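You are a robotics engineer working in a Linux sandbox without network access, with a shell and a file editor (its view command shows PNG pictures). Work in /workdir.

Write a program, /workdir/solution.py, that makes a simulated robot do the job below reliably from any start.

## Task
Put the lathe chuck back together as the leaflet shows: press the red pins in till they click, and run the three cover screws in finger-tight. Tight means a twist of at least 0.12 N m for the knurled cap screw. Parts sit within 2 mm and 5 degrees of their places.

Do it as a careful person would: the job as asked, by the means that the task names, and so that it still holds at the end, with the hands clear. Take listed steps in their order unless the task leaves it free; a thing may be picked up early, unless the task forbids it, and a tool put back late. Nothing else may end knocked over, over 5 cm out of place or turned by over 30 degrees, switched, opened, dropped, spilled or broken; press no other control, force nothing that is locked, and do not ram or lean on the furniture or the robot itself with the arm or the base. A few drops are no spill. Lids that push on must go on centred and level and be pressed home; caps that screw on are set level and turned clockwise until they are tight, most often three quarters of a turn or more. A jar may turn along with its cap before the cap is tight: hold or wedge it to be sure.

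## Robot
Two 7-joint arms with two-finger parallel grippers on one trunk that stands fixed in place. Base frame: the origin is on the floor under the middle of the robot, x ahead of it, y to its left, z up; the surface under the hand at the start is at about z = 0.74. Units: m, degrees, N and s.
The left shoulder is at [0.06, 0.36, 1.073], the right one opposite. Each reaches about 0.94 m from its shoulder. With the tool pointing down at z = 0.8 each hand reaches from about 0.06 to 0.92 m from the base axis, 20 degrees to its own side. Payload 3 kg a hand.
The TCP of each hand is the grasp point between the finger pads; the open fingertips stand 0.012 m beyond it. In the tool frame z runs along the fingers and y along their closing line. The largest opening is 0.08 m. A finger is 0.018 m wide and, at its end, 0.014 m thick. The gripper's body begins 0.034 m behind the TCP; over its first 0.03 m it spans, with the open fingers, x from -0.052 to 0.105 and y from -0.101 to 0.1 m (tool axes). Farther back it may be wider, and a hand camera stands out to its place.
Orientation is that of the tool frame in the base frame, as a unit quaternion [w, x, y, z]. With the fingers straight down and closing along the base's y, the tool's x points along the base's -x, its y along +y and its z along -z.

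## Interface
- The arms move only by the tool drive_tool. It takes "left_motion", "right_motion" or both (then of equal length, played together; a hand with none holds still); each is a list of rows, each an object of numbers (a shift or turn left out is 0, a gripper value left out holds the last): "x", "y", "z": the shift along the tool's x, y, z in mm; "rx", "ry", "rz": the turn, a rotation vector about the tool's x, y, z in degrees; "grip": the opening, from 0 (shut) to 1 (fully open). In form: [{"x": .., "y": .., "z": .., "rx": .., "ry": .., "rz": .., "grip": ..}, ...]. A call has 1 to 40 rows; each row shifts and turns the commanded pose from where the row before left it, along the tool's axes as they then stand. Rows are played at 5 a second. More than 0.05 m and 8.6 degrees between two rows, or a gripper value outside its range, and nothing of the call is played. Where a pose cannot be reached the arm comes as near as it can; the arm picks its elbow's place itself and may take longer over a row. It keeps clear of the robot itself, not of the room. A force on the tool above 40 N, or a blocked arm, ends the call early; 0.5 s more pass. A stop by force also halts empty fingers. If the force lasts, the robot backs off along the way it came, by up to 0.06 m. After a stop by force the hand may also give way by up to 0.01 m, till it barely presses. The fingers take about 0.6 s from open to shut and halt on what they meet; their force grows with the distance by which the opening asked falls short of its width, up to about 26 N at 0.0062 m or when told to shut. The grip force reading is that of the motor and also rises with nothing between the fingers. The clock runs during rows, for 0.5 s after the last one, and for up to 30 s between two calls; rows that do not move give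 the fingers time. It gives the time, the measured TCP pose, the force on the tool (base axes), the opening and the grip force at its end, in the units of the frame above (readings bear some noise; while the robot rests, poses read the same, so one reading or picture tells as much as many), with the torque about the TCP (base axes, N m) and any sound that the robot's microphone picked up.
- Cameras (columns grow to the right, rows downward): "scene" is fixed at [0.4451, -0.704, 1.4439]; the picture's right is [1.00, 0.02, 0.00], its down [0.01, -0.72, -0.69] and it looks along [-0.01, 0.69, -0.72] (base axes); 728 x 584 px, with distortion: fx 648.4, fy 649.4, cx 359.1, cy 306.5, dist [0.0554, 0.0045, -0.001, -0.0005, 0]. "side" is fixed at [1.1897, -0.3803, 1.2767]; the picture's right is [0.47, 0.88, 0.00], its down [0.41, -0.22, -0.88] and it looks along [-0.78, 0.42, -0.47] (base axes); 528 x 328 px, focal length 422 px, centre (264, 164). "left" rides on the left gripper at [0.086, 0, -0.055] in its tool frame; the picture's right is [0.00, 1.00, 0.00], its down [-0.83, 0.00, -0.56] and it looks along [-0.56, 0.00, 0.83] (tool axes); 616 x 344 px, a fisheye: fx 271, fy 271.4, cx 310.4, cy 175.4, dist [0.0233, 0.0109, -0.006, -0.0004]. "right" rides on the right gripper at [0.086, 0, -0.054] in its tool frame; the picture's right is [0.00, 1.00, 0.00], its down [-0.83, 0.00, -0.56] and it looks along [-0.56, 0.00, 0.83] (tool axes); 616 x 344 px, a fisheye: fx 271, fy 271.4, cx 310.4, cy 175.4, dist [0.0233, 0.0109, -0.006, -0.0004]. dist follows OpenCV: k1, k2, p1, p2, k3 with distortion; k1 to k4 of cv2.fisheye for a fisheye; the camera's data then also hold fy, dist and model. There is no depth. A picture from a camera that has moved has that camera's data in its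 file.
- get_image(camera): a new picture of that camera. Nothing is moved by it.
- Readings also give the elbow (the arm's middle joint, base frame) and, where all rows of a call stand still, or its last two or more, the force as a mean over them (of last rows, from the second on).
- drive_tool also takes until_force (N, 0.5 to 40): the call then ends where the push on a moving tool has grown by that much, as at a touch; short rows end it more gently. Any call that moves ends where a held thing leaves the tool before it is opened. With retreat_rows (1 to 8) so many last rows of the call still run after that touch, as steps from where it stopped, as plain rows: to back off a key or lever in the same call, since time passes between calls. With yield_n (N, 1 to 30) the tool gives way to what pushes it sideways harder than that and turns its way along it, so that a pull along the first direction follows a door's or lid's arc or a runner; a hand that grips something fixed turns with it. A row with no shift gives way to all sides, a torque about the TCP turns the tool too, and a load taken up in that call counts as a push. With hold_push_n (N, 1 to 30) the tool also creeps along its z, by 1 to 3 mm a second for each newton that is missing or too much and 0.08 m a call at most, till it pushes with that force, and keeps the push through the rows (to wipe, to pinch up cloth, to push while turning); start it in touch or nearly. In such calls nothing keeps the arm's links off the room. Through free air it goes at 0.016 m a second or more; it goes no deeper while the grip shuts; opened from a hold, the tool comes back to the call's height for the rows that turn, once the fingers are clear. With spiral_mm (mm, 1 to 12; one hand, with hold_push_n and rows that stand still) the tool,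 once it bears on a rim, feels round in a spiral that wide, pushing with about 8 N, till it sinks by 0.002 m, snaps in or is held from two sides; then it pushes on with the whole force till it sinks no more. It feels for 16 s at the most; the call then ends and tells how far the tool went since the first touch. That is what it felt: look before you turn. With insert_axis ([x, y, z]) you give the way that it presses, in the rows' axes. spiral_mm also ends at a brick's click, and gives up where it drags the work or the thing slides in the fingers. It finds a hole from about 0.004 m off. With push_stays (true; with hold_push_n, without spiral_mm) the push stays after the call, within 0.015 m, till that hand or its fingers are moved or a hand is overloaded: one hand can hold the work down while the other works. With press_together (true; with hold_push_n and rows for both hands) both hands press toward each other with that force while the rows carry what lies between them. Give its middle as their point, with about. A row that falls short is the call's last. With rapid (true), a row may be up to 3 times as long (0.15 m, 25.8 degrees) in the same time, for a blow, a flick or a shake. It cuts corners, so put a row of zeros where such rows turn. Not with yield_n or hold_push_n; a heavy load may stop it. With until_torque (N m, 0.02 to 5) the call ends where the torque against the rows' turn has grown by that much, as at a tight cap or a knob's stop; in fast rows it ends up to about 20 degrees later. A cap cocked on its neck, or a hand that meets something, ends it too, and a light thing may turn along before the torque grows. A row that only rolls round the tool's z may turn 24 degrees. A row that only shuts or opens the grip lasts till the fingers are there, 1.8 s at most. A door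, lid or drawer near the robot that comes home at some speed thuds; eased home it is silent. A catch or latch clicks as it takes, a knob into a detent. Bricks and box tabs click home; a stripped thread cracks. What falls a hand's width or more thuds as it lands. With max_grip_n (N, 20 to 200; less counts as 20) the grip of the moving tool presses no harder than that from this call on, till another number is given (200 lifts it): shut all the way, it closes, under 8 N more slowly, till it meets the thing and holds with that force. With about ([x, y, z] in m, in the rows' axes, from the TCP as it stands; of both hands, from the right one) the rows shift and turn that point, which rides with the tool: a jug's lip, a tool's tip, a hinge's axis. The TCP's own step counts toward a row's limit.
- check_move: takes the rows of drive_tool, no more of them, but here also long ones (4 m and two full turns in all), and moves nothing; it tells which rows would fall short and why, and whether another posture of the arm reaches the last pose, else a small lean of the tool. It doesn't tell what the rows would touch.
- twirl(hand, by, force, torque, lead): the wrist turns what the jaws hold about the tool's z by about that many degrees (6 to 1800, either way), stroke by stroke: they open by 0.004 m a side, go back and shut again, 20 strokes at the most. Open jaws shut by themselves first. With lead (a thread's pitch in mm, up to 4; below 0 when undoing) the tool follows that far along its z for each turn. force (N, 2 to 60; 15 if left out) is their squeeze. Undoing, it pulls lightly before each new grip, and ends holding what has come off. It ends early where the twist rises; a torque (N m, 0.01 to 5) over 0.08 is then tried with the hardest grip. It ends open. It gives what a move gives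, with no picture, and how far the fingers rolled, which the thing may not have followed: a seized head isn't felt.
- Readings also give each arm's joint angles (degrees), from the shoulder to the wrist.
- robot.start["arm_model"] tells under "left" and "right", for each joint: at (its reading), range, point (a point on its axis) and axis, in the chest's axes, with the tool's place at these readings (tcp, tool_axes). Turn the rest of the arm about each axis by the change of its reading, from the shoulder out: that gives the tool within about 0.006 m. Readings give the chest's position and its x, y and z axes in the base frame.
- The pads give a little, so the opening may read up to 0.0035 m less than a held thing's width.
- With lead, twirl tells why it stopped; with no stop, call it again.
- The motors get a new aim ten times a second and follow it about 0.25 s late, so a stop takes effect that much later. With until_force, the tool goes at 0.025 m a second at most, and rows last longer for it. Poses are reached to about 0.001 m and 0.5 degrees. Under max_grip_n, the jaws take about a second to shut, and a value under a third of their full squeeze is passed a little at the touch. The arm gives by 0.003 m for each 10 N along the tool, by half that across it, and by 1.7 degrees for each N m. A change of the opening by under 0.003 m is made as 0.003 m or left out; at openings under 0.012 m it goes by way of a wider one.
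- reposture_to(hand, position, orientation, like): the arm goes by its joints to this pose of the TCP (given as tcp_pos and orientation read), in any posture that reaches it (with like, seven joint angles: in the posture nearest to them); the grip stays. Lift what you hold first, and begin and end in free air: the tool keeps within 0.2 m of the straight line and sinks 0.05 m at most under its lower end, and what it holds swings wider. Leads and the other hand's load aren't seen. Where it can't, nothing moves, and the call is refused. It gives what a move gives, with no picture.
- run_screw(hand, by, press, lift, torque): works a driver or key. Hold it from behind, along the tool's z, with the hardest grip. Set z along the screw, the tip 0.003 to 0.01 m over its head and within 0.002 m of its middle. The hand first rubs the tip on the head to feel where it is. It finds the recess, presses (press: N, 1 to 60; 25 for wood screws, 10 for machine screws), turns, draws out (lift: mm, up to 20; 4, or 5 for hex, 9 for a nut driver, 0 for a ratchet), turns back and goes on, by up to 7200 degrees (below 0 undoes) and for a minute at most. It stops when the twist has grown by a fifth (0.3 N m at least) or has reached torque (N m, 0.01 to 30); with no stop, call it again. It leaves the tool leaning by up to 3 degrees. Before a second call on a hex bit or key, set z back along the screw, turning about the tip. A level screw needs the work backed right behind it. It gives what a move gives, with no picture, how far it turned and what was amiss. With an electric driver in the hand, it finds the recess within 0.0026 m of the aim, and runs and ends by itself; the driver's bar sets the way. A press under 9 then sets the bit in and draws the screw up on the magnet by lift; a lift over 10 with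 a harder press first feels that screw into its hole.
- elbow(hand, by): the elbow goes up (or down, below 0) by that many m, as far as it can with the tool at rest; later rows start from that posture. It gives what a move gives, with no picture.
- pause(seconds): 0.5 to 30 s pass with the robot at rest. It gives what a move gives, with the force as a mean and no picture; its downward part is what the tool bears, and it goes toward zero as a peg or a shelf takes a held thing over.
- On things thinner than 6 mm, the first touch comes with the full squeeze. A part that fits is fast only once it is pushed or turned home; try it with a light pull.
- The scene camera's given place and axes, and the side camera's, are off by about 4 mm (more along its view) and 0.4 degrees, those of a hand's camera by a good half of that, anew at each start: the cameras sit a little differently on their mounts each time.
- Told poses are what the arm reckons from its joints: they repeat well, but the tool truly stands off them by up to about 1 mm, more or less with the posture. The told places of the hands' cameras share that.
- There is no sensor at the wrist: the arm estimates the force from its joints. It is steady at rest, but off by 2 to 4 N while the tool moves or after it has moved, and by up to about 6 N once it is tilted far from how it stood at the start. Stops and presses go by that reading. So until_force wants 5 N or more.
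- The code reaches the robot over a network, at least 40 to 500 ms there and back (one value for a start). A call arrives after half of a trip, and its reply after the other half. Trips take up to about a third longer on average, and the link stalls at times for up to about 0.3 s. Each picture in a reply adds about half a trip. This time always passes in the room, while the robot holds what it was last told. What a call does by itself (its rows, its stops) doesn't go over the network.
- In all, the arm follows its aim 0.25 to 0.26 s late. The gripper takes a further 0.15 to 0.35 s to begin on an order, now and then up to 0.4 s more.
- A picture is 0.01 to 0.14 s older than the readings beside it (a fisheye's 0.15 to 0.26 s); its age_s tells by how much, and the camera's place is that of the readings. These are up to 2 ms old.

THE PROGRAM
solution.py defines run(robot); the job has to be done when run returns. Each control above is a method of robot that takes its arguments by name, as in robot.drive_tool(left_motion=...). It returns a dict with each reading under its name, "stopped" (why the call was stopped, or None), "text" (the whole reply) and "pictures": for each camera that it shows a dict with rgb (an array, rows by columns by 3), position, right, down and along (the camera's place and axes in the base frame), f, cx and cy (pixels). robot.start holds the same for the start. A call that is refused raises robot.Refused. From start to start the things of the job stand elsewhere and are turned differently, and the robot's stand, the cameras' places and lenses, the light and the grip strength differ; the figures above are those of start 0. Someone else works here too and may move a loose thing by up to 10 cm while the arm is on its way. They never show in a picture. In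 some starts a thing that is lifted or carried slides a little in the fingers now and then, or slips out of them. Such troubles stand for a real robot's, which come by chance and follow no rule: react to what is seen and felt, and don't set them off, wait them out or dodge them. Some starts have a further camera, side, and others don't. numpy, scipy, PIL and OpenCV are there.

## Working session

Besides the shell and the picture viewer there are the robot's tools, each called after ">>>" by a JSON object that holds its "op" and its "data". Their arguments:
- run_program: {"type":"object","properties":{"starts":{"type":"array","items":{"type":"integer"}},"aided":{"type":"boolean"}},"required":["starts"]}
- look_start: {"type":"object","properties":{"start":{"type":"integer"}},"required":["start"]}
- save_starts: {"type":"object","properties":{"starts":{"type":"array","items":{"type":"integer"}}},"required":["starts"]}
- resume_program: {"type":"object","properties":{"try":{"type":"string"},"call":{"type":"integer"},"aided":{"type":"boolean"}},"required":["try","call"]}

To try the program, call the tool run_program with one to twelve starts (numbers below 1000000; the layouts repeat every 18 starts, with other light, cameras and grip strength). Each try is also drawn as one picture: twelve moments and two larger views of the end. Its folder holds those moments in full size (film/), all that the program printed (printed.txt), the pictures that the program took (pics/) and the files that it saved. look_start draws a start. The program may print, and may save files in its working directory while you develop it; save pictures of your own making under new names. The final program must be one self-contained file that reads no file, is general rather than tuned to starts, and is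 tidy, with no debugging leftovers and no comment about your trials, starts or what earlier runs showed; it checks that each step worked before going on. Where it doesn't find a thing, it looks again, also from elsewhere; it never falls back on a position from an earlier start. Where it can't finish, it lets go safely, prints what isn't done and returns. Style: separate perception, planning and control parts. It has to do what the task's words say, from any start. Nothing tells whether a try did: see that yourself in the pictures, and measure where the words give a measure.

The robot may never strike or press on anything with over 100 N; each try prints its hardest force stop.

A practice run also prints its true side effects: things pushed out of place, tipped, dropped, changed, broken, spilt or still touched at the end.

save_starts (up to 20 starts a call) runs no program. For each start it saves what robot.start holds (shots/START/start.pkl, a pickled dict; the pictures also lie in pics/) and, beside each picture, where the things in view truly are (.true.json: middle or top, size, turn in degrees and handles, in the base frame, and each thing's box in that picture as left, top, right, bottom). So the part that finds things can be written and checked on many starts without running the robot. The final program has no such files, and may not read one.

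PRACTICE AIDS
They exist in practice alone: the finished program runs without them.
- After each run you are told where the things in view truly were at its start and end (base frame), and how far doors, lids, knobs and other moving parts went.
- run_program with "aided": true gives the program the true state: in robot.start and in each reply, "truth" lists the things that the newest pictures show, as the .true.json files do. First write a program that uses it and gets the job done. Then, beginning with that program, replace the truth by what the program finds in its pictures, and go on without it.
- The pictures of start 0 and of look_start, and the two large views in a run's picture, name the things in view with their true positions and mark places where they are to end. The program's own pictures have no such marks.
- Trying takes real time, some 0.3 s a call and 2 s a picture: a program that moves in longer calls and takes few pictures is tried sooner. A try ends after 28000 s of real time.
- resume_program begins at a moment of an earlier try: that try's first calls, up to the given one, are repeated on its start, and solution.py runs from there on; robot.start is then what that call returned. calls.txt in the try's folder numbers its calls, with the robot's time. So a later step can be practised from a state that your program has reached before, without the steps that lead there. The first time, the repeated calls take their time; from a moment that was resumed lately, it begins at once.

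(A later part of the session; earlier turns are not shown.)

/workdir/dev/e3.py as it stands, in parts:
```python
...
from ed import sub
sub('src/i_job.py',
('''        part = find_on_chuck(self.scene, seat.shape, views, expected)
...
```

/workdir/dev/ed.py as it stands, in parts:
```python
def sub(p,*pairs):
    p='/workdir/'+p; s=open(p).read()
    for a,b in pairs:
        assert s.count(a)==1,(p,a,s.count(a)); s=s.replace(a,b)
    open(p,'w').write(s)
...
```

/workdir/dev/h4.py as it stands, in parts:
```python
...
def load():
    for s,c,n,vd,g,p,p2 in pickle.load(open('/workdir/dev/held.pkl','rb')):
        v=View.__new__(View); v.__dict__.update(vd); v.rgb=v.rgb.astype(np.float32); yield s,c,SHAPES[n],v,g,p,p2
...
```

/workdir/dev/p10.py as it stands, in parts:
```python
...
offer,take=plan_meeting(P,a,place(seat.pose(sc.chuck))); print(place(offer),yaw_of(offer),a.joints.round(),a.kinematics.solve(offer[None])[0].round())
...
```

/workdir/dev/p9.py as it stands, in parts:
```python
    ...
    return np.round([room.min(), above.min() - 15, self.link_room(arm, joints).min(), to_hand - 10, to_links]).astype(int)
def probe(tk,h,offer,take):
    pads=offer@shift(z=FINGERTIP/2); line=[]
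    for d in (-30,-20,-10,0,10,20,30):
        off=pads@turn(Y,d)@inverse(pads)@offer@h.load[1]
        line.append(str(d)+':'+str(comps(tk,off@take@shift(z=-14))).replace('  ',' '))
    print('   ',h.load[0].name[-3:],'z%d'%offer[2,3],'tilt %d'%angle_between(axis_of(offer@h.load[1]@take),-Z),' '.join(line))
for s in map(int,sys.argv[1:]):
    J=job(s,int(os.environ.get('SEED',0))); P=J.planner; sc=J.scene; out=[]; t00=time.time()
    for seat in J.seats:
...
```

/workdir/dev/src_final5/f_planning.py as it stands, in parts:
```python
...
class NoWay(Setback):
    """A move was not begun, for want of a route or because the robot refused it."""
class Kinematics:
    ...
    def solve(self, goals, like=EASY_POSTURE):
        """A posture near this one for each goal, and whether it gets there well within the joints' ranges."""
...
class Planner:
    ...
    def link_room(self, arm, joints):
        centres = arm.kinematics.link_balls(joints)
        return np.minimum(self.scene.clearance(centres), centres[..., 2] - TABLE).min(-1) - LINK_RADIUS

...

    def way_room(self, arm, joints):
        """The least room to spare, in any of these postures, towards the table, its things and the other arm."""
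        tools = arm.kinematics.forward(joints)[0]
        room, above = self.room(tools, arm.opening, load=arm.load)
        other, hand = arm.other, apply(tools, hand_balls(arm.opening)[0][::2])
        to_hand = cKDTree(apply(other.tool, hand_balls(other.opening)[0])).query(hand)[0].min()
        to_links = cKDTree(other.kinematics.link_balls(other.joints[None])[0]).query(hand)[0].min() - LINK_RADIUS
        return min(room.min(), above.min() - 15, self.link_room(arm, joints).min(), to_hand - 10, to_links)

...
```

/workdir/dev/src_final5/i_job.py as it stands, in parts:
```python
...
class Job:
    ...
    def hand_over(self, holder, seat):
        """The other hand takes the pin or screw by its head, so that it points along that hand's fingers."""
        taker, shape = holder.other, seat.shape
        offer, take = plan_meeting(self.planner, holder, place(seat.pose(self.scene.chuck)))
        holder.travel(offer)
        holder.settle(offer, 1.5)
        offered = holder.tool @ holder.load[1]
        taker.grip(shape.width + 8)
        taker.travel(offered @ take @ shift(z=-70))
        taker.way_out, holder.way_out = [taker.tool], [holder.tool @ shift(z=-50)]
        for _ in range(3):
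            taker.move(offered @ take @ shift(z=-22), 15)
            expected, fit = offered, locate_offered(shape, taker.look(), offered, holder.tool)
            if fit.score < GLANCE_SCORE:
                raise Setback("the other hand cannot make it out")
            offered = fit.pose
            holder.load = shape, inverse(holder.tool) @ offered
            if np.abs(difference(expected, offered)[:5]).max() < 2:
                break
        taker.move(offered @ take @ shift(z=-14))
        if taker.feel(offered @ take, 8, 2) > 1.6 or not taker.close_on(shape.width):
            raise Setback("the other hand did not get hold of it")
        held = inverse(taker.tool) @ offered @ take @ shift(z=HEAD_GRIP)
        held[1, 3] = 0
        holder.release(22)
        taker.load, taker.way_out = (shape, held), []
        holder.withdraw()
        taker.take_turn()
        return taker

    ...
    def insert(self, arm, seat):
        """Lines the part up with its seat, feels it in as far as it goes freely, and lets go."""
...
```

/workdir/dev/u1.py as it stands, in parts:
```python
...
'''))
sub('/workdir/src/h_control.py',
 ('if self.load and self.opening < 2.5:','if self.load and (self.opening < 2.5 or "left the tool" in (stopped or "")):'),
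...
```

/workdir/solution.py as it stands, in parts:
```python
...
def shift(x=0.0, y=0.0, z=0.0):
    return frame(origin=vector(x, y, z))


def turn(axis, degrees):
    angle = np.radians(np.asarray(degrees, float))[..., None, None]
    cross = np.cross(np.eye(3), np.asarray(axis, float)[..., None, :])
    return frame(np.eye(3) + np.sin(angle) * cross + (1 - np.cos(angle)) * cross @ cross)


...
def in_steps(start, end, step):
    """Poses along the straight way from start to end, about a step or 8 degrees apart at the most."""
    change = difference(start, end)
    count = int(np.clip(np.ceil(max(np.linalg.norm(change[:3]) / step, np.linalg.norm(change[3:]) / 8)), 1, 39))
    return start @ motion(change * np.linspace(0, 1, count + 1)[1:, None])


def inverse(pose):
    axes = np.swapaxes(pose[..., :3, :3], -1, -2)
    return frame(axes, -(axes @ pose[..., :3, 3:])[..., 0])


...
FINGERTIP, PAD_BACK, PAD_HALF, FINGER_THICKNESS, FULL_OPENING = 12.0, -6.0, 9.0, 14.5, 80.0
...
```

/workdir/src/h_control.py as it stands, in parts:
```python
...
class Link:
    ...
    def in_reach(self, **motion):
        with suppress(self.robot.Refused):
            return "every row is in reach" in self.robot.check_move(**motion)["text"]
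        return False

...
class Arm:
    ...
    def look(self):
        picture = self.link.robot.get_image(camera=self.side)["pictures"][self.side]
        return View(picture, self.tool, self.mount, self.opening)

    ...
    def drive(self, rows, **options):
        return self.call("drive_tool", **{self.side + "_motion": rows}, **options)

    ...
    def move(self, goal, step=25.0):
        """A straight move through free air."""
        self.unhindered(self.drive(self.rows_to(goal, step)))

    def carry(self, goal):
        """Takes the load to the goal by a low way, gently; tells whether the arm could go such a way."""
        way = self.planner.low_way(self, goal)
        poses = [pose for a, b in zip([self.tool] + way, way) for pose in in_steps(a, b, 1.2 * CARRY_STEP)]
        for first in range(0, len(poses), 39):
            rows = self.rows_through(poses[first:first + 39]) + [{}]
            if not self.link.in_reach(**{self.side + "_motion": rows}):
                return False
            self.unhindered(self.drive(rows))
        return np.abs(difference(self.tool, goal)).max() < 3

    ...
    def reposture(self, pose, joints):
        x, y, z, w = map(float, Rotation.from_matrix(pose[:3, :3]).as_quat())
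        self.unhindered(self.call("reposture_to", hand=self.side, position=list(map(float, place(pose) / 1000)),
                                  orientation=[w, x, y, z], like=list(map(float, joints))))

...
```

```bash
cd /workdir && python - <<'E'
import sys; sys.path.insert(0,'dev')
from ed import sub
sub('src/f_planning.py',("    def way_room(self, arm, joints):\n","    def way_room(self, arm, joints, apart=10):\n"),
 ("self.link_room(arm, joints).min(), to_hand - 10, to_links)","self.link_room(arm, joints).min(), to_hand - apart, to_links)"))
sub('src/h_control.py',('''    def carry(self, goal):
''','''    def follow(self, goal):
        """A short straight move towards what the other hand holds out, made only if the whole hand has room for it."""
        joints = self.kinematics.solve(in_steps(self.tool, goal, 15), like=self.joints)[0]
        if self.planner.way_room(self, joints, apart=5) < 0:
            raise NoWay("the %s hand has no room to take it as it is held" % self.side)
        self.move(goal, 15)

    def carry(self, goal):
'''))
sub('src/i_job.py',("taker.move(offered @ take @ shift(z=-22), 15)","taker.follow(offered @ take @ shift(z=-22))"),
 ("taker.move(offered @ take @ shift(z=-14))","taker.follow(offered @ take @ shift(z=-14))"))
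E
python dev/build.py final && awk 'length>120' solution.py | wc -l
cd dev && python - <<'E'
s=open('p9.py').read()
i=s.index('def probe'); j=s.index('for s in map(int')
s=s[:i]+'''def probe(tk,h,offer,take):
    pads=offer@shift(z=FINGERTIP/2); line=[]; tk.move=lambda *a:None
    for d in (-20,-10,-4,0,4,10,14,20,30):
        off=pads@turn(Y,d)@inverse(pads)@offer@h.load[1]; t=time.time()
        try: tk.follow(off@take@shift(z=-22)); tk.follow(off@take@shift(z=-14)); line.append('%d:ok'%d)
        except Setback: line.append('%d:NO'%d)
    print('   ',h.load[0].name[-3:],'z%d'%offer[2,3],' '.join(line),'%.2fs'%(time.time()-t))
'''+s[j:]
open('p10.py','w').write(s)
E
for s in 2 11; do timeout 400 python p10.py $s > /tmp/p10_$s.txt 2>&1 & done; wait; cat /tmp/p10_*.txt | grep -v ":n" | cut -c1-200
```

```text
final 2177 lines
0
    pin z810 -20:NO -10:NO -4:ok 0:ok 4:ok 10:ok 14:NO 20:NO 30:NO 0.04s
    pin z810 -20:NO -10:NO -4:ok 0:ok 4:ok 10:ok 14:NO 20:NO 30:NO 0.05s
    pin z810 -20:NO -10:NO -4:ok 0:ok 4:ok 10:ok 14:NO 20:NO 30:NO 0.04s
    rew z810 -20:NO -10:NO -4:ok 0:ok 4:ok 10:ok 14:NO 20:NO 30:NO 0.04s
    rew z810 -20:NO -10:NO -4:ok 0:ok 4:ok 10:ok 14:NO 20:NO 30:NO 0.04s
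    rew z810 -20:NO -10:NO -4:ok 0:ok 4:ok 10:ok 14:NO 20:NO 30:NO 0.04s
11 l l r r r rz810 !lz810 r?v0rz810 l rv0rz810s240 rz810s240 rv0rz810s240 t99 
    pin z850 -20:NO -10:NO -4:ok 0:ok 4:ok 10:ok 14:ok 20:ok 30:ok 0.09s
    pin z810 -20:NO -10:NO -4:ok 0:ok 4:ok 10:ok 14:NO 20:NO 30:NO 0.04s
    pin z810 -20:NO -10:NO -4:ok 0:ok 4:ok 10:ok 14:NO 20:NO 30:NO 0.04s
    rew z810 -20:NO -10:NO -4:ok 0:ok 4:ok 10:ok 14:NO 20:NO 30:NO 0.04s
    rew z810 -20:NO -10:NO -4:ok 0:ok 4:ok 10:ok 14:NO 20:NO 30:NO 0.04s
    rew z810 -20:NO -10:NO -4:ok 0:ok 4:ok 10:ok 14:NO 20:NO 30:NO 0.04s
2 l l r r r r?v0rz850 rz810 r34v0rz810 l rz810s240 rz810s240 rz810s240 t84 
```

```bash
cd /workdir && cp solution.py dev/solution_final6.py && rm -rf dev/src_final6 && cp -r src dev/src_final6
```

```text
(no output)
```

>>> {"op": "run_program", "data": {"starts": [21602,25203,25205,25208,25212,25214,25217,25200,25204,25206,25207,25216]}}

```text
start 21602: the program ran to its end; ended at 1331 s after 696 calls; force stops 0; side effects: none; picture: runs/051_start21602/film.png
truly, at the start (base frame, m): scroll gear middle [0.607, 0.175, 0.752], turned -33.0 degrees; thrust ring middle [0.468, 0.189, 0.744], turned -67.0 degrees; back cover middle [0.508, 0.328, 0.75], turned 92.0 degrees; pinion middle [0.542, -0.162, 0.761], turned -86.0 degrees; pinion middle [0.546, -0.227, 0.761], turned -86.0 degrees; pinion middle [0.551, -0.292, 0.761], turned -86.0 degrees; retaining pin middle [0.378, 0.043, 0.746], turned -8.0 degrees; knurled cap screw middle [0.334, 0.118, 0.748], turned 76.0 degrees; retaining pin middle [0.366, -0.103, 0.746], turned -86.0 degrees; knurled cap screw middle [0.361, -0.012, 0.748], turned -131.0 degrees; retaining pin middle [0.357, -0.298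, 0.746], turned -129.0 degrees; knurled cap screw middle [0.421, -0.198, 0.748], turned -36.0 degrees; parts block middle [0.59, -0.224, 0.749], turned -86.0 degrees; leaflet middle [0.808, 0.155, 0.873], turned -86.0 degrees
truly, at the end (base frame, m): scroll gear middle [0.52, 0.05, 0.786], turned -5.0 degrees; thrust ring middle [0.52, 0.051, 0.802], turned -128.0 degrees; back cover middle [0.524, 0.058, 0.817], turned 150.0 degrees; pinion middle [0.569, 0.05, 0.794], turned 90.0 degrees; pinion middle [0.495, 0.093, 0.794], turned -150.0 degrees; pinion middle [0.495, 0.008, 0.794], turned -30.0 degrees; retaining pin middle [0.58, 0.05, 0.81], turned -129.0 degrees; knurled cap screw middle [0.46, 0.05, 0.813], turned -72.0 degrees; retaining pin middle [0.49, 0.102, 0.81], turned -152.0 degrees; knurled cap screw middle [0.55, 0.102, 0.813], turned -68.0 degrees; retaining pin middle [0.49, -0.002, 0.81], turned -98.0 degrees; knurled cap screw middle [0.55, -0.002, 0.813], turned -63.0 degrees; parts block middle [0.59, -0.224, 0.749], turned -86.0 degrees
The chuck is together: the pins are pressed home and the screws are tight.

start 25203: the program ran to its end; ended at 1524 s after 733 calls; force stops 0; side effects: none; picture: runs/051_start25203/film.png
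truly, at the start (base frame, m): scroll gear middle [0.558, 0.192, 0.752], turned 62.0 degrees; thrust ring middle [0.303, 0.059, 0.744], turned -169.0 degrees; back cover middle [0.433, 0.389, 0.75], turned -172.0 degrees; pinion middle [0.45, -0.155, 0.761], turned -90.0 degrees; pinion middle [0.45, -0.22, 0.761], turned -90.0 degrees; pinion middle [0.45, -0.285, 0.761], turned -90.0 degrees; retaining pin middle [0.343, -0.259, 0.746], turned -94.0 degrees; knurled cap screw middle [0.467, -0.366, 0.748], turned -84.0 degrees; retaining pin middle [0.587, -0.07, 0.746], turned 143.0 degrees; knurled cap screw middle [0.326, -0.085, 0.748], turned -101.0 degrees; retaining pin middle [0.312, -0.15, 0.746], turned -56.0 degrees; knurled cap screw middle [0.62, 0.03, 0.748], turned -130.0 degrees; leaflet middle [0.767, 0.131, 0.873], turned -92.0 degrees; parts block middle [0.494, -0.22, 0.749], turned -90.0 degrees; spray bottle middle [1.03, 0.05, 0.985], turned -180.0 degrees; sponge middle [1.025, 0.165, 0.866]
truly, at the end (base frame, m): scroll gear middle [0.47, 0.05, 0.786], turned -22.0 degrees; thrust ring middle [0.47, 0.05, 0.802], turned 68.0 degrees; back cover middle [0.474, 0.043, 0.817], turned 30.0 degrees; pinion middle [0.519, 0.05, 0.794], turned 90.0 degrees; pinion middle [0.446, 0.093, 0.794], turned -150.0 degrees; pinion middle [0.446, 0.008, 0.794], turned -30.0 degrees; retaining pin middle [0.44, -0.002, 0.81], turned -150.0 degrees; knurled cap screw middle [0.5, -0.002, 0.813], turned -80.0 degrees; retaining pin middle [0.53, 0.05, 0.81], turned 172.0 degrees; knurled cap screw middle [0.41, 0.05, 0.813], turned -90.0 degrees; retaining pin middle [0.44, 0.102, 0.81], turned 88.0 degrees; knurled cap screw middle [0.5, 0.102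, 0.813], turned -46.0 degrees; parts block middle [0.494, -0.22, 0.749], turned -90.0 degrees
The chuck is together: the pins are pressed home and the screws are tight.

start 25205: the program ran to its end; ended at 1539 s after 787 calls; force stops 0; side effects: none; picture: runs/051_start25205/film.png
truly, at the start (base frame, m): scroll gear middle [0.325, 0.02, 0.752], turned -155.0 degrees; thrust ring middle [0.442, 0.186, 0.744], turned -177.0 degrees; back cover middle [0.476, 0.33, 0.75], turned -179.0 degrees; pinion middle [0.427, -0.3, 0.761], turned -85.0 degrees; pinion middle [0.432, -0.365, 0.761], turned -85.0 degrees; pinion middle [0.438, -0.429, 0.761], turned -85.0 degrees; retaining pin middle [0.551, -0.171, 0.746], turned -47.0 degrees; knurled cap screw middle [0.313, -0.33, 0.748], turned -13.0 degrees; retaining pin middle [0.307, -0.119, 0.746], turned -26.0 degrees; knurled cap screw middle [0.589, -0.398, 0.747], turned 28.0 degrees; retaining pin middle [0.353, -0.13, 0.746], turned 165.0 degrees; knurled cap screw middle [0.675, -0.242, 0.748], turned 79.0 degrees; leaflet middle [0.707, 0.027, 0.873], turned -82.0 degrees; parts block middle [0.476, -0.361, 0.749], turned -85.0 degrees
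truly, at the end (base frame, m): scroll gear middle [0.47, -0.05, 0.786], turned 83.0 degrees; thrust ring middle [0.47, -0.05, 0.802], turned -179.0 degrees; back cover middle [0.474, -0.042, 0.817], turned 150.0 degrees; pinion middle [0.445, -0.007, 0.794], turned -150.0 degrees; pinion middle [0.445, -0.092, 0.794], turned -30.0 degrees; pinion middle [0.519, -0.05, 0.794], turned 90.0 degrees; retaining pin middle [0.44, 0.002, 0.81], turned -117.0 degrees; knurled cap screw middle [0.5, -0.102, 0.813], turned -59.0 degrees; retaining pin middle [0.53, -0.05, 0.81], turned 66.0 degrees; knurled cap screw middle [0.5, 0.002, 0.813], turned 61.0 degrees; retaining pin middle [0.44, -0.102, 0.81], turned -20.0 degrees; knurled cap screw middle [0.41, -0.05, 0.813], turned -69.0 degrees; parts block middle [0.476, -0.361, 0.749], turned -86.0 degrees
Setback with the red pin: it is not where it was seen.
The chuck is together: the pins are pressed home and the screws are tight.

start 25208: the program ran to its end; ended at 1438 s after 664 calls; force stops 0; side effects: none; picture: runs/051_start25208/film.png
truly, at the start (base frame, m): scroll gear middle [0.487, 0.28, 0.752], turned 111.0 degrees; thrust ring middle [0.293, 0.288, 0.744], turned -18.0 degrees; back cover middle [0.396, 0.47, 0.75], turned -69.0 degrees; pinion middle [0.42, -0.122, 0.761], turned -90.0 degrees; pinion middle [0.421, -0.187, 0.761], turned -90.0 degrees; pinion middle [0.421, -0.252, 0.761], turned -90.0 degrees; retaining pin middle [0.327, 0.023, 0.746], turned -71.0 degrees; knurled cap screw middle [0.593, -0.115, 0.748], turned -149.0 degrees; retaining pin middle [0.584, -0.071, 0.746], turned 150.0 degrees; knurled cap screw middle [0.47, -0.033, 0.748],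 turned -127.0 degrees; retaining pin middle [0.333, 0.116, 0.746], turned -140.0 degrees; knurled cap screw middle [0.618, -0.194, 0.748], turned 91.0 degrees; leaflet middle [0.767, 0.171, 0.873], turned -89.0 degrees; parts block middle [0.464, -0.187, 0.749], turned -90.0 degrees; cutting fluid bottle middle [1.035, -0.21, 0.961], turned 90.0 degrees
truly, at the end (base frame, m): scroll gear middle [0.47, 0.1, 0.786], turned -58.0 degrees; thrust ring middle [0.47, 0.1, 0.802], turned -18.0 degrees; back cover middle [0.462, 0.1, 0.817], turned -90.0 degrees; pinion middle [0.445, 0.143, 0.794], turned -150.0 degrees; pinion middle [0.445, 0.058, 0.794], turned -30.0 degrees; pinion middle [0.519, 0.1, 0.794], turned 90.0 degrees; retaining pin middle [0.44, 0.048, 0.81], turned 136.0 degrees; knurled cap screw middle [0.5, 0.048, 0.813], turned -74.0 degrees; retaining pin middle [0.53, 0.1, 0.81], turned 91.0 degrees; knurled cap screw middle [0.41, 0.1, 0.813], turned -70.0 degrees; retaining pin middle [0.44, 0.152, 0.81], turned 121.0 degrees; knurled cap screw middle [0.5, 0.152, 0.813], turned -59.0 degrees; parts block middle [0.464, -0.187, 0.749], turned -90.0 degrees
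truly, parts that move: spray bottle trigger turns from 0 (shut) to 20 (open) degrees: -0 at the start, -0 to -0 on the way, -0 at the end
The chuck is together: the pins are pressed home and the screws are tight.

start 25212: the program ran to its end; ended at 1434 s after 727 calls; force stops 0; side effects: none; picture: runs/051_start25212/film.png
truly, at the start (base frame, m): scroll gear middle [0.513, 0.215, 0.752], turned 46.0 degrees; thrust ring middle [0.605, 0.358, 0.744], turned 116.0 degrees; back cover middle [0.519, 0.497, 0.75], turned -134.0 degrees; pinion middle [0.603, -0.128, 0.761], turned -89.0 degrees; pinion middle [0.604, -0.193, 0.761], turned -89.0 degrees; pinion middle [0.606, -0.258, 0.761], turned -89.0 degrees; retaining pin middle [0.429, 0.062, 0.746], turned -104.0 degrees; knurled cap screw middle [0.639, -0.039, 0.748], turned 101.0 degrees; retaining pin middle [0.831, -0.146, 0.746], turned -10.0 degrees; knurled cap screw middle [0.454, -0.268, 0.748], turned -169.0 degrees; retaining pin middle [0.713, -0.004, 0.746], turned 37.0 degrees; knurled cap screw middle [0.559, -0.046, 0.748], turned 122.0 degrees; parts block middle [0.648, -0.192, 0.749], turned -89.0 degrees
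truly, at the end (base frame, m): scroll gear middle [0.62, 0.101, 0.786], turned -68.0 degrees; thrust ring middle [0.62, 0.1, 0.802], turned 63.0 degrees; back cover middle [0.624, 0.108, 0.817], turned 150.0 degrees; pinion middle [0.669, 0.1, 0.794], turned 89.0 degrees; pinion middle [0.595, 0.143, 0.794], turned -150.0 degrees; pinion middle [0.596, 0.058, 0.794], turned -30.0 degrees; retaining pin middle [0.59, 0.152, 0.81], turned 92.0 degrees; knurled cap screw middle [0.65, 0.152, 0.813], turned -63.0 degrees; retaining pin middle [0.59, 0.048, 0.81], turned -79.0 degrees; knurled cap screw middle [0.65, 0.048, 0.813], turned -65.0 degrees; retaining pin middle [0.68, 0.1, 0.81], turned 123.0 degrees; knurled cap screw middle [0.56, 0.1, 0.813], turned -38.0 degrees
The chuck is together: the pins are pressed home and the screws are tight.

start 25214: the program ran to its end; ended at 1962 s after 750 calls; force stops 0; side effects: sc pinion1 on the floor; picture: runs/051_start25214/film.png
truly, at the start (base frame, m): scroll gear middle [0.642, 0.319, 0.752], turned 87.0 degrees; thrust ring middle [0.413, 0.273, 0.744], turned 6.0 degrees; back cover middle [0.62, 0.464, 0.75], turned -74.0 degrees; pinion middle [0.523, -0.11, 0.761], turned -83.0 degrees; pinion middle [0.531, -0.174, 0.761], turned -83.0 degrees; pinion middle [0.538, -0.239, 0.761], turned -83.0 degrees; retaining pin middle [0.588, 0.017, 0.746], turned -166.0 degrees; knurled cap screw middle [0.76, -0.039, 0.748], turned 141.0 degrees; retaining pin middle [0.463, 0.049, 0.746], turned 54.0 degrees; knurled cap screw middle [0.441, 0.101, 0.748], turned -127.0 degrees; retaining pin middle [0.812, -0.187, 0.746], turned 74.0 degrees; knurled cap screw middle [0.708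, 0.041, 0.748], turned -8.0 degrees; parts block middle [0.574, -0.169, 0.749], turned -83.0 degrees; leaflet middle [0.864, 0.221, 0.873], turned -95.0 degrees
truly, at the end (base frame, m): scroll gear middle [0.57, 0.15, 0.786], turned 58.0 degrees; thrust ring middle [0.57, 0.15, 0.802], turned 125.0 degrees; back cover middle [0.62, 0.464, 0.75], turned -74.0 degrees; pinion middle [0.619, 0.15, 0.794], turned 90.0 degrees; pinion middle [0.05, -0.421, 0.009], turned -78.0 degrees; pinion middle [0.545, 0.193, 0.794], turned -150.0 degrees; retaining pin middle [0.588, 0.017, 0.746], turned -166.0 degrees; knurled cap screw middle [0.692, -0.148, 0.747], turned 133.0 degrees; retaining pin middle [0.463, 0.049, 0.746], turned 54.0 degrees; knurled cap screw middle [0.441, 0.101, 0.748], turned -127.0 degrees; retaining pin middle [0.812, -0.187, 0.746], turned 74.0 degrees; knurled cap screw middle [0.708, 0.041, 0.748], turned -8.0 degrees
truly, parts that move: spray bottle trigger turns from 0 (shut) to 20 (open) degrees: -0 at the start, -0 to -0 on the way, -0 at the end
Setback with the pinion: the pinion slipped out of the fingers.
Setback with the pinion: it is not where it was seen.
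Setback with the pinion: it is not where it was seen.
Setback with the pinion: the pinion slipped out of the fingers.
Setback with the pinion: it is not where it was seen.
Setback with the pinion: it is not where it was seen.
Setback with the pinion: it is not where it was seen.
Setback with the pinion: it is not where it was seen.
Setback with the pinion: it is not where it was seen.
Setback with the pinion: it is not where it was seen.
Setback with the pinion: it is not where it was seen.
Setback with the pinion: the fingers closed to 23.8 mm, which is not its width.
Setback with the pinion: it is not where it was seen.
Setback with the pinion: it is not where it was seen.
Setback with the pinion: it is not where it was seen.
Setback with the pinion: it is not where it was seen.
Setback with the pinion: it is not where it was seen.
Setback with the pinion: it is not where it was seen.
Setback with the pinion: it is not where it was seen.
Setback with the pinion: it is not where it was seen.
Setback with the pinion: it is not where it was seen.
Not done: the pinion at 240 degrees round the chuck.
Not done: the red pin at 0 degrees round the chuck.
Not done: the red pin at 120 degrees round the chuck.
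Not done: the red pin at 240 degrees round the chuck.
Not done: the cover at 60 degrees round the chuck.
Not done: the screw at 60 degrees round the chuck.
Not done: the screw at 180 degrees round the chuck.
Not done: the screw at 300 degrees round the chuck.

start 25217: the program ran to its end; ended at 2241 s after 936 calls; force stops 0; side effects: none; picture: runs/051_start25217/film.png
truly, at the start (base frame, m): scroll gear middle [0.475, 0.179, 0.752], turned 161.0 degrees; thrust ring middle [0.343, 0.122, 0.744], turned 105.0 degrees; back cover middle [0.489, 0.4, 0.75], turned -12.0 degrees; pinion middle [0.487, -0.141, 0.761], turned -98.0 degrees; pinion middle [0.478, -0.206, 0.761], turned -98.0 degrees; pinion middle [0.469, -0.27, 0.761], turned -98.0 degrees; retaining pin middle [0.488, -0.366, 0.746], turned -54.0 degrees; knurled cap screw middle [0.337, -0.004, 0.748], turned -73.0 degrees; retaining pin middle [0.385, -0.169, 0.746], turned -177.0 degrees; knurled cap screw middle [0.423, -0.469, 0.748], turned -165.0 degrees; retaining pin middle [0.307, -0.256, 0.746], turned -99.0 degrees; knurled cap screw middle [0.534, -0.376, 0.748], turned -58.0 degrees; leaflet middle [0.756, -0.036, 0.873], turned -97.0 degrees; parts block middle [0.521, -0.212, 0.749], turned -98.0 degrees
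truly, at the end (base frame, m): scroll gear middle [0.47, 0.0, 0.786], turned 11.0 degrees; thrust ring middle [0.47, 0.0, 0.802], turned 132.0 degrees; back cover middle [0.462, 0.0, 0.817], turned -90.0 degrees; pinion middle [0.445, 0.043, 0.794], turned -150.0 degrees; pinion middle [0.445, -0.043, 0.794], turned -30.0 degrees; pinion middle [0.519, 0.0, 0.794], turned 90.0 degrees; retaining pin middle [0.44, -0.052, 0.81], turned -119.0 degrees; knurled cap screw middle [0.41, 0.0, 0.813], turned 123.0 degrees; retaining pin middle [0.44, 0.052, 0.81], turned 172.0 degrees; knurled cap screw middle [0.5, 0.052, 0.813], turned 69.0 degrees; retaining pin middle [0.53, 0.0, 0.81], turned 79.0 degrees; knurled cap screw middle [0.5, -0.052, 0.813], turned -75.0 degrees; parts block middle [0.521, -0.212, 0.749], turned -98.0 degrees
truly, parts that move: spray bottle trigger turns from 0 (shut) to 20 (open) degrees: -0 at the start, -0 to -0 on the way, -0 at the end
Setback with the red pin: the red pin slipped out of the fingers.
Setback with the red pin: it is not where it was seen.
Setback with the red pin: the red pin slipped out of the fingers.
Setback with the cover: the cover slipped out of the fingers.
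Setback with the screw: the screw slipped out of the fingers.
Setback with the screw: it is not where it was seen.
Setback with the screw: the screw slipped out of the fingers.
The chuck is together: the pins are pressed home and the screws are tight.

start 25200: the program ran to its end; ended at 1342 s after 690 calls; force stops 0; side effects: none; picture: runs/051_start25200/film.png
truly, at the start (base frame, m): scroll gear middle [0.609, 0.278, 0.752], turned 50.0 degrees; thrust ring middle [0.364, 0.267, 0.744], turned 50.0 degrees; back cover middle [0.561, 0.497, 0.75], turned -104.0 degrees; pinion middle [0.37, -0.135, 0.761], turned -77.0 degrees; pinion middle [0.384, -0.198, 0.761], turned -77.0 degrees; pinion middle [0.399, -0.262, 0.761], turned -77.0 degrees; retaining pin middle [0.571, -0.294, 0.746], turned -95.0 degrees; knurled cap screw middle [0.669, 0.166, 0.748], turned 59.0 degrees; retaining pin middle [0.684, -0.002, 0.746], turned -132.0 degrees; knurled cap screw middle [0.357, -0.034, 0.748], turned 94.0 degrees; retaining pin middle [0.64, -0.072, 0.746], turned -151.0 degrees; knurled cap screw middle [0.487, -0.352, 0.748], turned 40.0 degrees; parts block middle [0.427, -0.188, 0.749], turned -77.0 degrees; leaflet middle [0.845, 0.052, 0.873], turned -80.0 degrees
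truly, at the end (base frame, m): thrust ring middle [0.52, 0.1, 0.802], turned -96.0 degrees; back cover middle [0.524, 0.093, 0.817], turned 30.0 degrees; pinion middle [0.569, 0.1, 0.794], turned 90.0 degrees; pinion middle [0.495, 0.143, 0.794], turned -150.0 degrees; pinion middle [0.496, 0.058, 0.794], turned -30.0 degrees; retaining pin middle [0.49, 0.048, 0.81], turned 88.0 degrees; knurled cap screw middle [0.55, 0.152, 0.813], turned 102.0 degrees; retaining pin middle [0.58, 0.1, 0.81], turned -59.0 degrees; knurled cap screw middle [0.46, 0.1, 0.813], turned -48.0 degrees; retaining pin middle [0.49, 0.152, 0.81], turned 90.0 degrees; knurled cap screw middle [0.55, 0.048, 0.813], turned -77.0 degrees; parts block middle [0.427, -0.188, 0.749], turned -77.0 degrees
The chuck is together: the pins are pressed home and the screws are tight.

start 25204: the program ran to its end; ended at 1333 s after 693 calls; force stops 2, the hardest at 40 N; side effects: none; picture: runs/051_start25204/film.png
truly, at the start (base frame, m): scroll gear middle [0.475, 0.141, 0.752], turned -11.0 degrees; thrust ring middle [0.39, -0.046, 0.744], turned -42.0 degrees; back cover middle [0.701, 0.335, 0.75], turned -33.0 degrees; pinion middle [0.52, -0.19, 0.761], turned -91.0 degrees; pinion middle [0.519, -0.255, 0.761], turned -91.0 degrees; pinion middle [0.518, -0.32, 0.761], turned -91.0 degrees; retaining pin middle [0.68, -0.283, 0.746], turned -80.0 degrees; knurled cap screw middle [0.382, -0.191, 0.748], turned 141.0 degrees; retaining pin middle [0.469, -0.087, 0.746], turned 176.0 degrees; knurled cap screw middle [0.776, -0.301, 0.748], turned -125.0 degrees; retaining pin middle [0.503, -0.402, 0.746], turned -103.0 degrees; knurled cap screw middle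 [0.723, -0.382, 0.748], turned -119.0 degrees; parts block middle [0.563, -0.256, 0.749], turned -91.0 degrees; leaflet middle [0.836, -0.014, 0.873], turned -92.0 degrees
truly, at the end (base frame, m): scroll gear middle [0.57, 0.0, 0.786], turned -105.0 degrees; thrust ring middle [0.57, 0.0, 0.802], turned -71.0 degrees; back cover middle [0.574, 0.008, 0.817], turned 149.0 degrees; pinion middle [0.545, 0.043, 0.794], turned -150.0 degrees; pinion middle [0.545, -0.043, 0.794], turned -30.0 degrees; pinion middle [0.619, 0.0, 0.794], turned 90.0 degrees; retaining pin middle [0.54, -0.052, 0.81], turned 174.0 degrees; knurled cap screw middle [0.51, 0.0, 0.813], turned -65.0 degrees; retaining pin middle [0.54, 0.052, 0.81], turned -57.0 degrees; knurled cap screw middle [0.6, -0.052, 0.813], turned -62.0 degrees; retaining pin middle [0.63, 0.0, 0.81], turned 88.0 degrees; knurled cap screw middle [0.6, 0.052, 0.813], turned -59.0 degrees; parts block middle [0.563, -0.256, 0.749], turned -91.0 degrees
Setback with the red pin: it stuck 1.8 mm short of its place.
The chuck is together: the pins are pressed home and the screws are tight.

start 25206: the program ran to its end; ended at 1965 s after 918 calls; force stops 0; side effects: none; picture: runs/051_start25206/film.png
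truly, at the start (base frame, m): scroll gear middle [0.678, 0.209, 0.752], turned 56.0 degrees; thrust ring middle [0.487, 0.232, 0.744], turned -150.0 degrees; back cover middle [0.663, 0.407, 0.75], turned 126.0 degrees; pinion middle [0.618, -0.155, 0.761], turned -92.0 degrees; pinion middle [0.616, -0.22, 0.761], turned -92.0 degrees; pinion middle [0.614, -0.285, 0.761], turned -92.0 degrees; retaining pin middle [0.457, 0.046, 0.746], turned -95.0 degrees; knurled cap screw middle [0.741, 0.016, 0.748], turned -176.0 degrees; retaining pin middle [0.521, -0.179, 0.746], turned 140.0 degrees; knurled cap screw middle [0.878, -0.325, 0.748], turned 141.0 degrees; retaining pin middle [0.771, -0.073, 0.746], turned -10.0 degrees; knurled cap screw middle [0.7, -0.079, 0.748], turned 57.0 degrees; parts block middle [0.66, -0.222, 0.749], turned -92.0 degrees
truly, at the end (base frame, m): thrust ring middle [0.62, 0.05, 0.802], turned 119.0 degrees; back cover middle [0.624, 0.058, 0.817], turned 151.0 degrees; pinion middle [0.669, 0.05, 0.794], turned 90.0 degrees; pinion middle [0.595, 0.092, 0.794], turned -150.0 degrees; pinion middle [0.596, 0.008, 0.794], turned -30.0 degrees; retaining pin middle [0.68, 0.05, 0.81], turned -82.0 degrees; knurled cap screw middle [0.788, 0.054, 0.748], turned 16.0 degrees; retaining pin middle [0.59, -0.002, 0.81], turned 179.0 degrees; knurled cap screw middle [0.56, 0.05, 0.813], turned -77.0 degrees; retaining pin middle [0.59, 0.102, 0.81], turned -41.0 degrees; knurled cap screw middle [0.65, 0.102, 0.813], turned -34.0 degrees
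Setback with the screw: it is not where it was seen.
Setback with the screw: no hand can get at the screw.
Setback with the screw: no hand can get at the screw.
Setback with the screw: no hand can get at the screw.
Setback with the screw: no hand can get at the screw.
Setback with the screw: no hand can get at the screw.
Setback with the screw: no hand can get at the screw.
Setback with the screw: no hand can get at the screw.
Setback with the screw: no hand can get at the screw.
Setback with the screw: no hand can get at the screw.
Setback with the screw: no hand can get at the screw.
Setback with the screw: no hand can get at the screw.
Setback with the screw: no hand can get at the screw.
Not done: the screw at 300 degrees round the chuck.

start 25207: the program ran to its end; ended at 2316 s after 997 calls; force stops 1, the hardest at 40 N; side effects: none; picture: runs/051_start25207/film.png
truly, at the start (base frame, m): scroll gear middle [0.568, 0.301, 0.752], turned -74.0 degrees; thrust ring middle [0.347, 0.107, 0.744], turned -62.0 degrees; back cover middle [0.371, 0.348, 0.75], turned -1.0 degrees; pinion middle [0.41, -0.178, 0.761], turned -88.0 degrees; pinion middle [0.412, -0.243, 0.761], turned -88.0 degrees; pinion middle [0.415, -0.308, 0.761], turned -88.0 degrees; retaining pin middle [0.428, -0.073, 0.756], turned -101.0 degrees; knurled cap screw middle [0.584, -0.09, 0.748], turned 49.0 degrees; retaining pin middle [0.476, 0.135, 0.746], turned 0.0 degrees; knurled cap screw middle [0.384, -0.09, 0.748], turned 41.0 degrees; retaining pin middle [0.609, 0.053, 0.746], turned -157.0 degrees; knurled cap screw middle [0.578, -0.14, 0.748], turned -51.0 degrees; parts block middle [0.456, -0.241, 0.749], turned -88.0 degrees; leaflet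 middle [0.759, 0.119, 0.873], turned -95.0 degrees
truly, at the end (base frame, m): scroll gear middle [0.47, 0.0, 0.786], turned 87.0 degrees; thrust ring middle [0.47, 0.0, 0.802], turned -33.0 degrees; back cover middle [0.474, -0.008, 0.817], turned 30.0 degrees; pinion middle [0.445, 0.043, 0.794], turned -150.0 degrees; pinion middle [0.445, -0.043, 0.794], turned -30.0 degrees; pinion middle [0.519, 0.0, 0.794], turned 90.0 degrees; retaining pin middle [0.44, 0.052, 0.81], turned 52.0 degrees; knurled cap screw middle [0.5, 0.052, 0.813], turned 40.0 degrees; retaining pin middle [0.44, -0.052, 0.81], turned -83.0 degrees; knurled cap screw middle [0.41, 0.0, 0.813], turned -64.0 degrees; retaining pin middle [0.53, 0.0, 0.81], turned 65.0 degrees; knurled cap screw middle [0.5, -0.052, 0.813], turned 2.0 degrees; parts block middle [0.456, -0.241, 0.749], turned -88.0 degrees
Setback with the screw: it stuck 1.8 mm short of its place.
Setback while clearing the hands: the screw slipped out of the fingers.
Setback with the screw: it stuck 12.2 mm short of its place.
Setback with the screw: a move of the left hand was stopped: stopped in row 3 (left hand): the force on the tool passed its limit at 40 N (the readings are from after the stop); the commanded pose is now the measured one.
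Setback with the screw: the screw slipped out of the fingers.
Setback with the screw: the screw slipped out of the fingers.
The chuck is together: the pins are pressed home and the screws are tight.

start 25216: the program ran to its end; ended at 1511 s after 767 calls; force stops 1, the hardest at 40 N; side effects: none; picture: runs/051_start25216/film.png
truly, at the start (base frame, m): scroll gear middle [0.374, 0.214, 0.752], turned 164.0 degrees; thrust ring middle [0.44, 0.075, 0.744], turned 129.0 degrees; back cover middle [0.54, 0.408, 0.75], turned 23.0 degrees; pinion middle [0.503, -0.294, 0.761], turned -89.0 degrees; pinion middle [0.505, -0.359, 0.761], turned -89.0 degrees; pinion middle [0.507, -0.424, 0.761], turned -89.0 degrees; retaining pin middle [0.599, -0.062, 0.756], turned -70.0 degrees; knurled cap screw middle [0.75, -0.371, 0.748], turned -104.0 degrees; retaining pin middle [0.513, -0.468, 0.751], turned -129.0 degrees; knurled cap screw middle [0.647, -0.179, 0.748], turned 47.0 degrees; retaining pin middle [0.361, -0.279, 0.746], turned -71.0 degrees; knurled cap screw middle [0.34, -0.345, 0.748], turned 5.0 degrees; parts block middle [0.549, -0.358, 0.749], turned -89.0 degrees; leaflet middle [0.821, -0.074, 0.873], turned -95.0 degrees
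truly, at the end (base frame, m): scroll gear middle [0.52, -0.05, 0.786], turned 58.0 degrees; thrust ring middle [0.52, -0.05, 0.802], turned -21.0 degrees; back cover middle [0.524, -0.057, 0.817], turned 29.0 degrees; pinion middle [0.495, -0.007, 0.794], turned -150.0 degrees; pinion middle [0.495, -0.093, 0.794], turned -30.0 degrees; pinion middle [0.569, -0.05, 0.794], turned 91.0 degrees; retaining pin middle [0.49, 0.002, 0.81], turned -113.0 degrees; knurled cap screw middle [0.55, 0.002, 0.813], turned -62.0 degrees; retaining pin middle [0.58, -0.05, 0.81], turned -81.0 degrees; knurled cap screw middle [0.46, -0.05, 0.813], turned -58.0 degrees; retaining pin middle [0.49, -0.102, 0.81], turned 41.0 degrees; knurled cap screw middle [0.55, -0.102, 0.813], turned -60.0 degrees; parts block middle [0.549, -0.358, 0.749], turned -88.0 degrees
Setback with the pinion: the pinion slipped out of the fingers.
The chuck is together: the pins are pressed home and the screws are tight.
```

```bash
cd /workdir; ls runs/051_start25214/pics | grep png | sort -n | head -90 | tr '\n' ' '; echo; sed -n 60,215p runs/051_start25214/calls.txt | sed -e 's/ s / /' -e 's/drive_tool/d/' -e 's/reposture_to/R/' -e 's/get_image/IMG/' -e 's/check_move/c/' | tr '\n' ';'
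```

```text
000_left.png 000_right.png 000_scene.png 000_side.png 005_left.png 007_left.png 011_right.png 014_right.png 017_right.png 019_right.png 023_left.png 026_left.png 028_left.png 031_left.png 035_left.png 044_left.png 057_left.png 060_left.png 064_left.png 075_left.png 087_right.png 089_right.png 094_left.png 097_left.png 101_left.png 109_left.png 124_right.png 126_right.png 130_right.png 141_left.png 144_left.png 148_right.png 150_right.png 153_right.png 155_right.png 158_left.png 161_left.png 164_right.png 166_right.png 171_left.png 174_left.png 179_left.png 181_left.png 184_right.png 187_right.png 189_right.png 191_right.png 195_left.png 197_left.png 200_right.png 203_right.png 206_right.png 215_right.png 217_right.png 220_right.png 222_right.png 225_left.png 227_left.png 229_left.png 232_left.png 235_right.png 237_right.png 241_right.png 244_right.png 248_right.png 262_right.png 264_right.png 268_left.png 270_left.png 273_right.png 275_right.png 277_right.png 279_right.png 283_left.png 285_left.png 287_left.png 290_left.png 295_left.png 297_left.png 300_right.png 302_right.png 304_right.png 306_right.png 309_left.png 312_left.png 314_left.png 316_left.png 319_right.png 321_right.png 324_right.png 
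60 122.9 d;61 123.9 d;62 127.0 d;63 128.0 d;64 130.2 d;65 131.6 d;66 132.8 d;67 135.5 R;68 138.2 R;69 138.3 IMG;70 141.7 R;71 141.8 IMG;72 148.9 R;73 150.1 d;74 153.3 R;75 153.5 IMG;76 156.7 R;77 156.8 IMG;78 162.2 d;79 165.1 R;80 165.2 IMG;81 167.7 d;82 169.7 d;83 170.9 d;84 172.1 d;85 172.9 c;86 179.8 d;87 179.8 IMG;88 181.2 d;89 182.2 d;90 185.8 d;91 187.4 d;92 188.6 d;93 189.8 d;94 193.0 d;95 194.4 d;96 195.6 d;97 196.8 d;98 199.8 R;99 202.6 R;100 202.7 IMG;101 206.0 R;102 206.1 IMG;103 212.2 d;104 217.5 R;105 217.6 IMG;106 219.9 d;107 221.9 d;108 223.3 d;109 224.4 d;110 225.4 c;111 226.7 d;112 230.9 R;113 232.5 d;114 234.5 R;115 234.6 IMG;116 237.3 R;117 237.4 IMG;118 240.9 R;119 242.6 d;120 245.1 R;121 245.2 IMG;122 248.7 R;123 248.8 IMG;124 257.3 R;125 257.4 IMG;126 260.5 R;127 260.6 IMG;128 267.2 R;129 269.8 R;130 269.9 IMG;131 273.4 R;132 273.5 IMG;133 277.1 R;134 279.7 R;135 279.8 IMG;136 283.3 R;137 283.5 IMG;138 292.9 R;139 297.1 R;140 298.1 d;141 298.3 IMG;142 303.8 R;143 305.9 d;144 306.0 IMG;145 311.0 d;146 314.3 R;147 316.3 R;148 316.4 IMG;149 319.1 R;150 319.2 IMG;151 322.9 R;152 324.9 R;153 325.0 IMG;154 327.6 R;155 327.8 IMG;156 336.1 R;157 336.2 IMG;158 340.3 R;159 340.4 IMG;160 342.4 R;161 346.6 R;162 346.7 IMG;163 350.0 R;164 350.1 IMG;165 361.0 R;166 363.7 R;167 363.8 IMG;168 367.1 R;169 367.3 IMG;170 373.1 d;171 374.9 R;172 375.0 IMG;173 377.3 d;174 379.1 d;175 380.3 d;176 381.5 d;177 386.1 R;178 387.5 d;179 390.9 R;180 391.0 IMG;181 394.4 R;182 394.5 IMG;183 426.9 R;184 427.1 IMG;185 429.8 R;186 429.9 IMG;187 433.4 R;188 436.1 R;189 436.2 IMG;190 439.6 R;191 439.8 IMG;192 447.5 R;193 447.6 IMG;194 450.9 R;195 451.1 IMG;196 453.1 R;197 457.5 R;198 457.6 IMG;199 460.9 R;200 461.1 IMG;201 474.0 R;202 476.0 d;203 476.1 IMG;204 479.0 d;205 481.8 R;206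 481.9 IMG;207 488.9 d;208 490.7 R;209 493.5 d;210 493.6 IMG;211 496.1 d;212 498.1 d;213 499.3 d;214 500.4 d;215 502.2 c;
```

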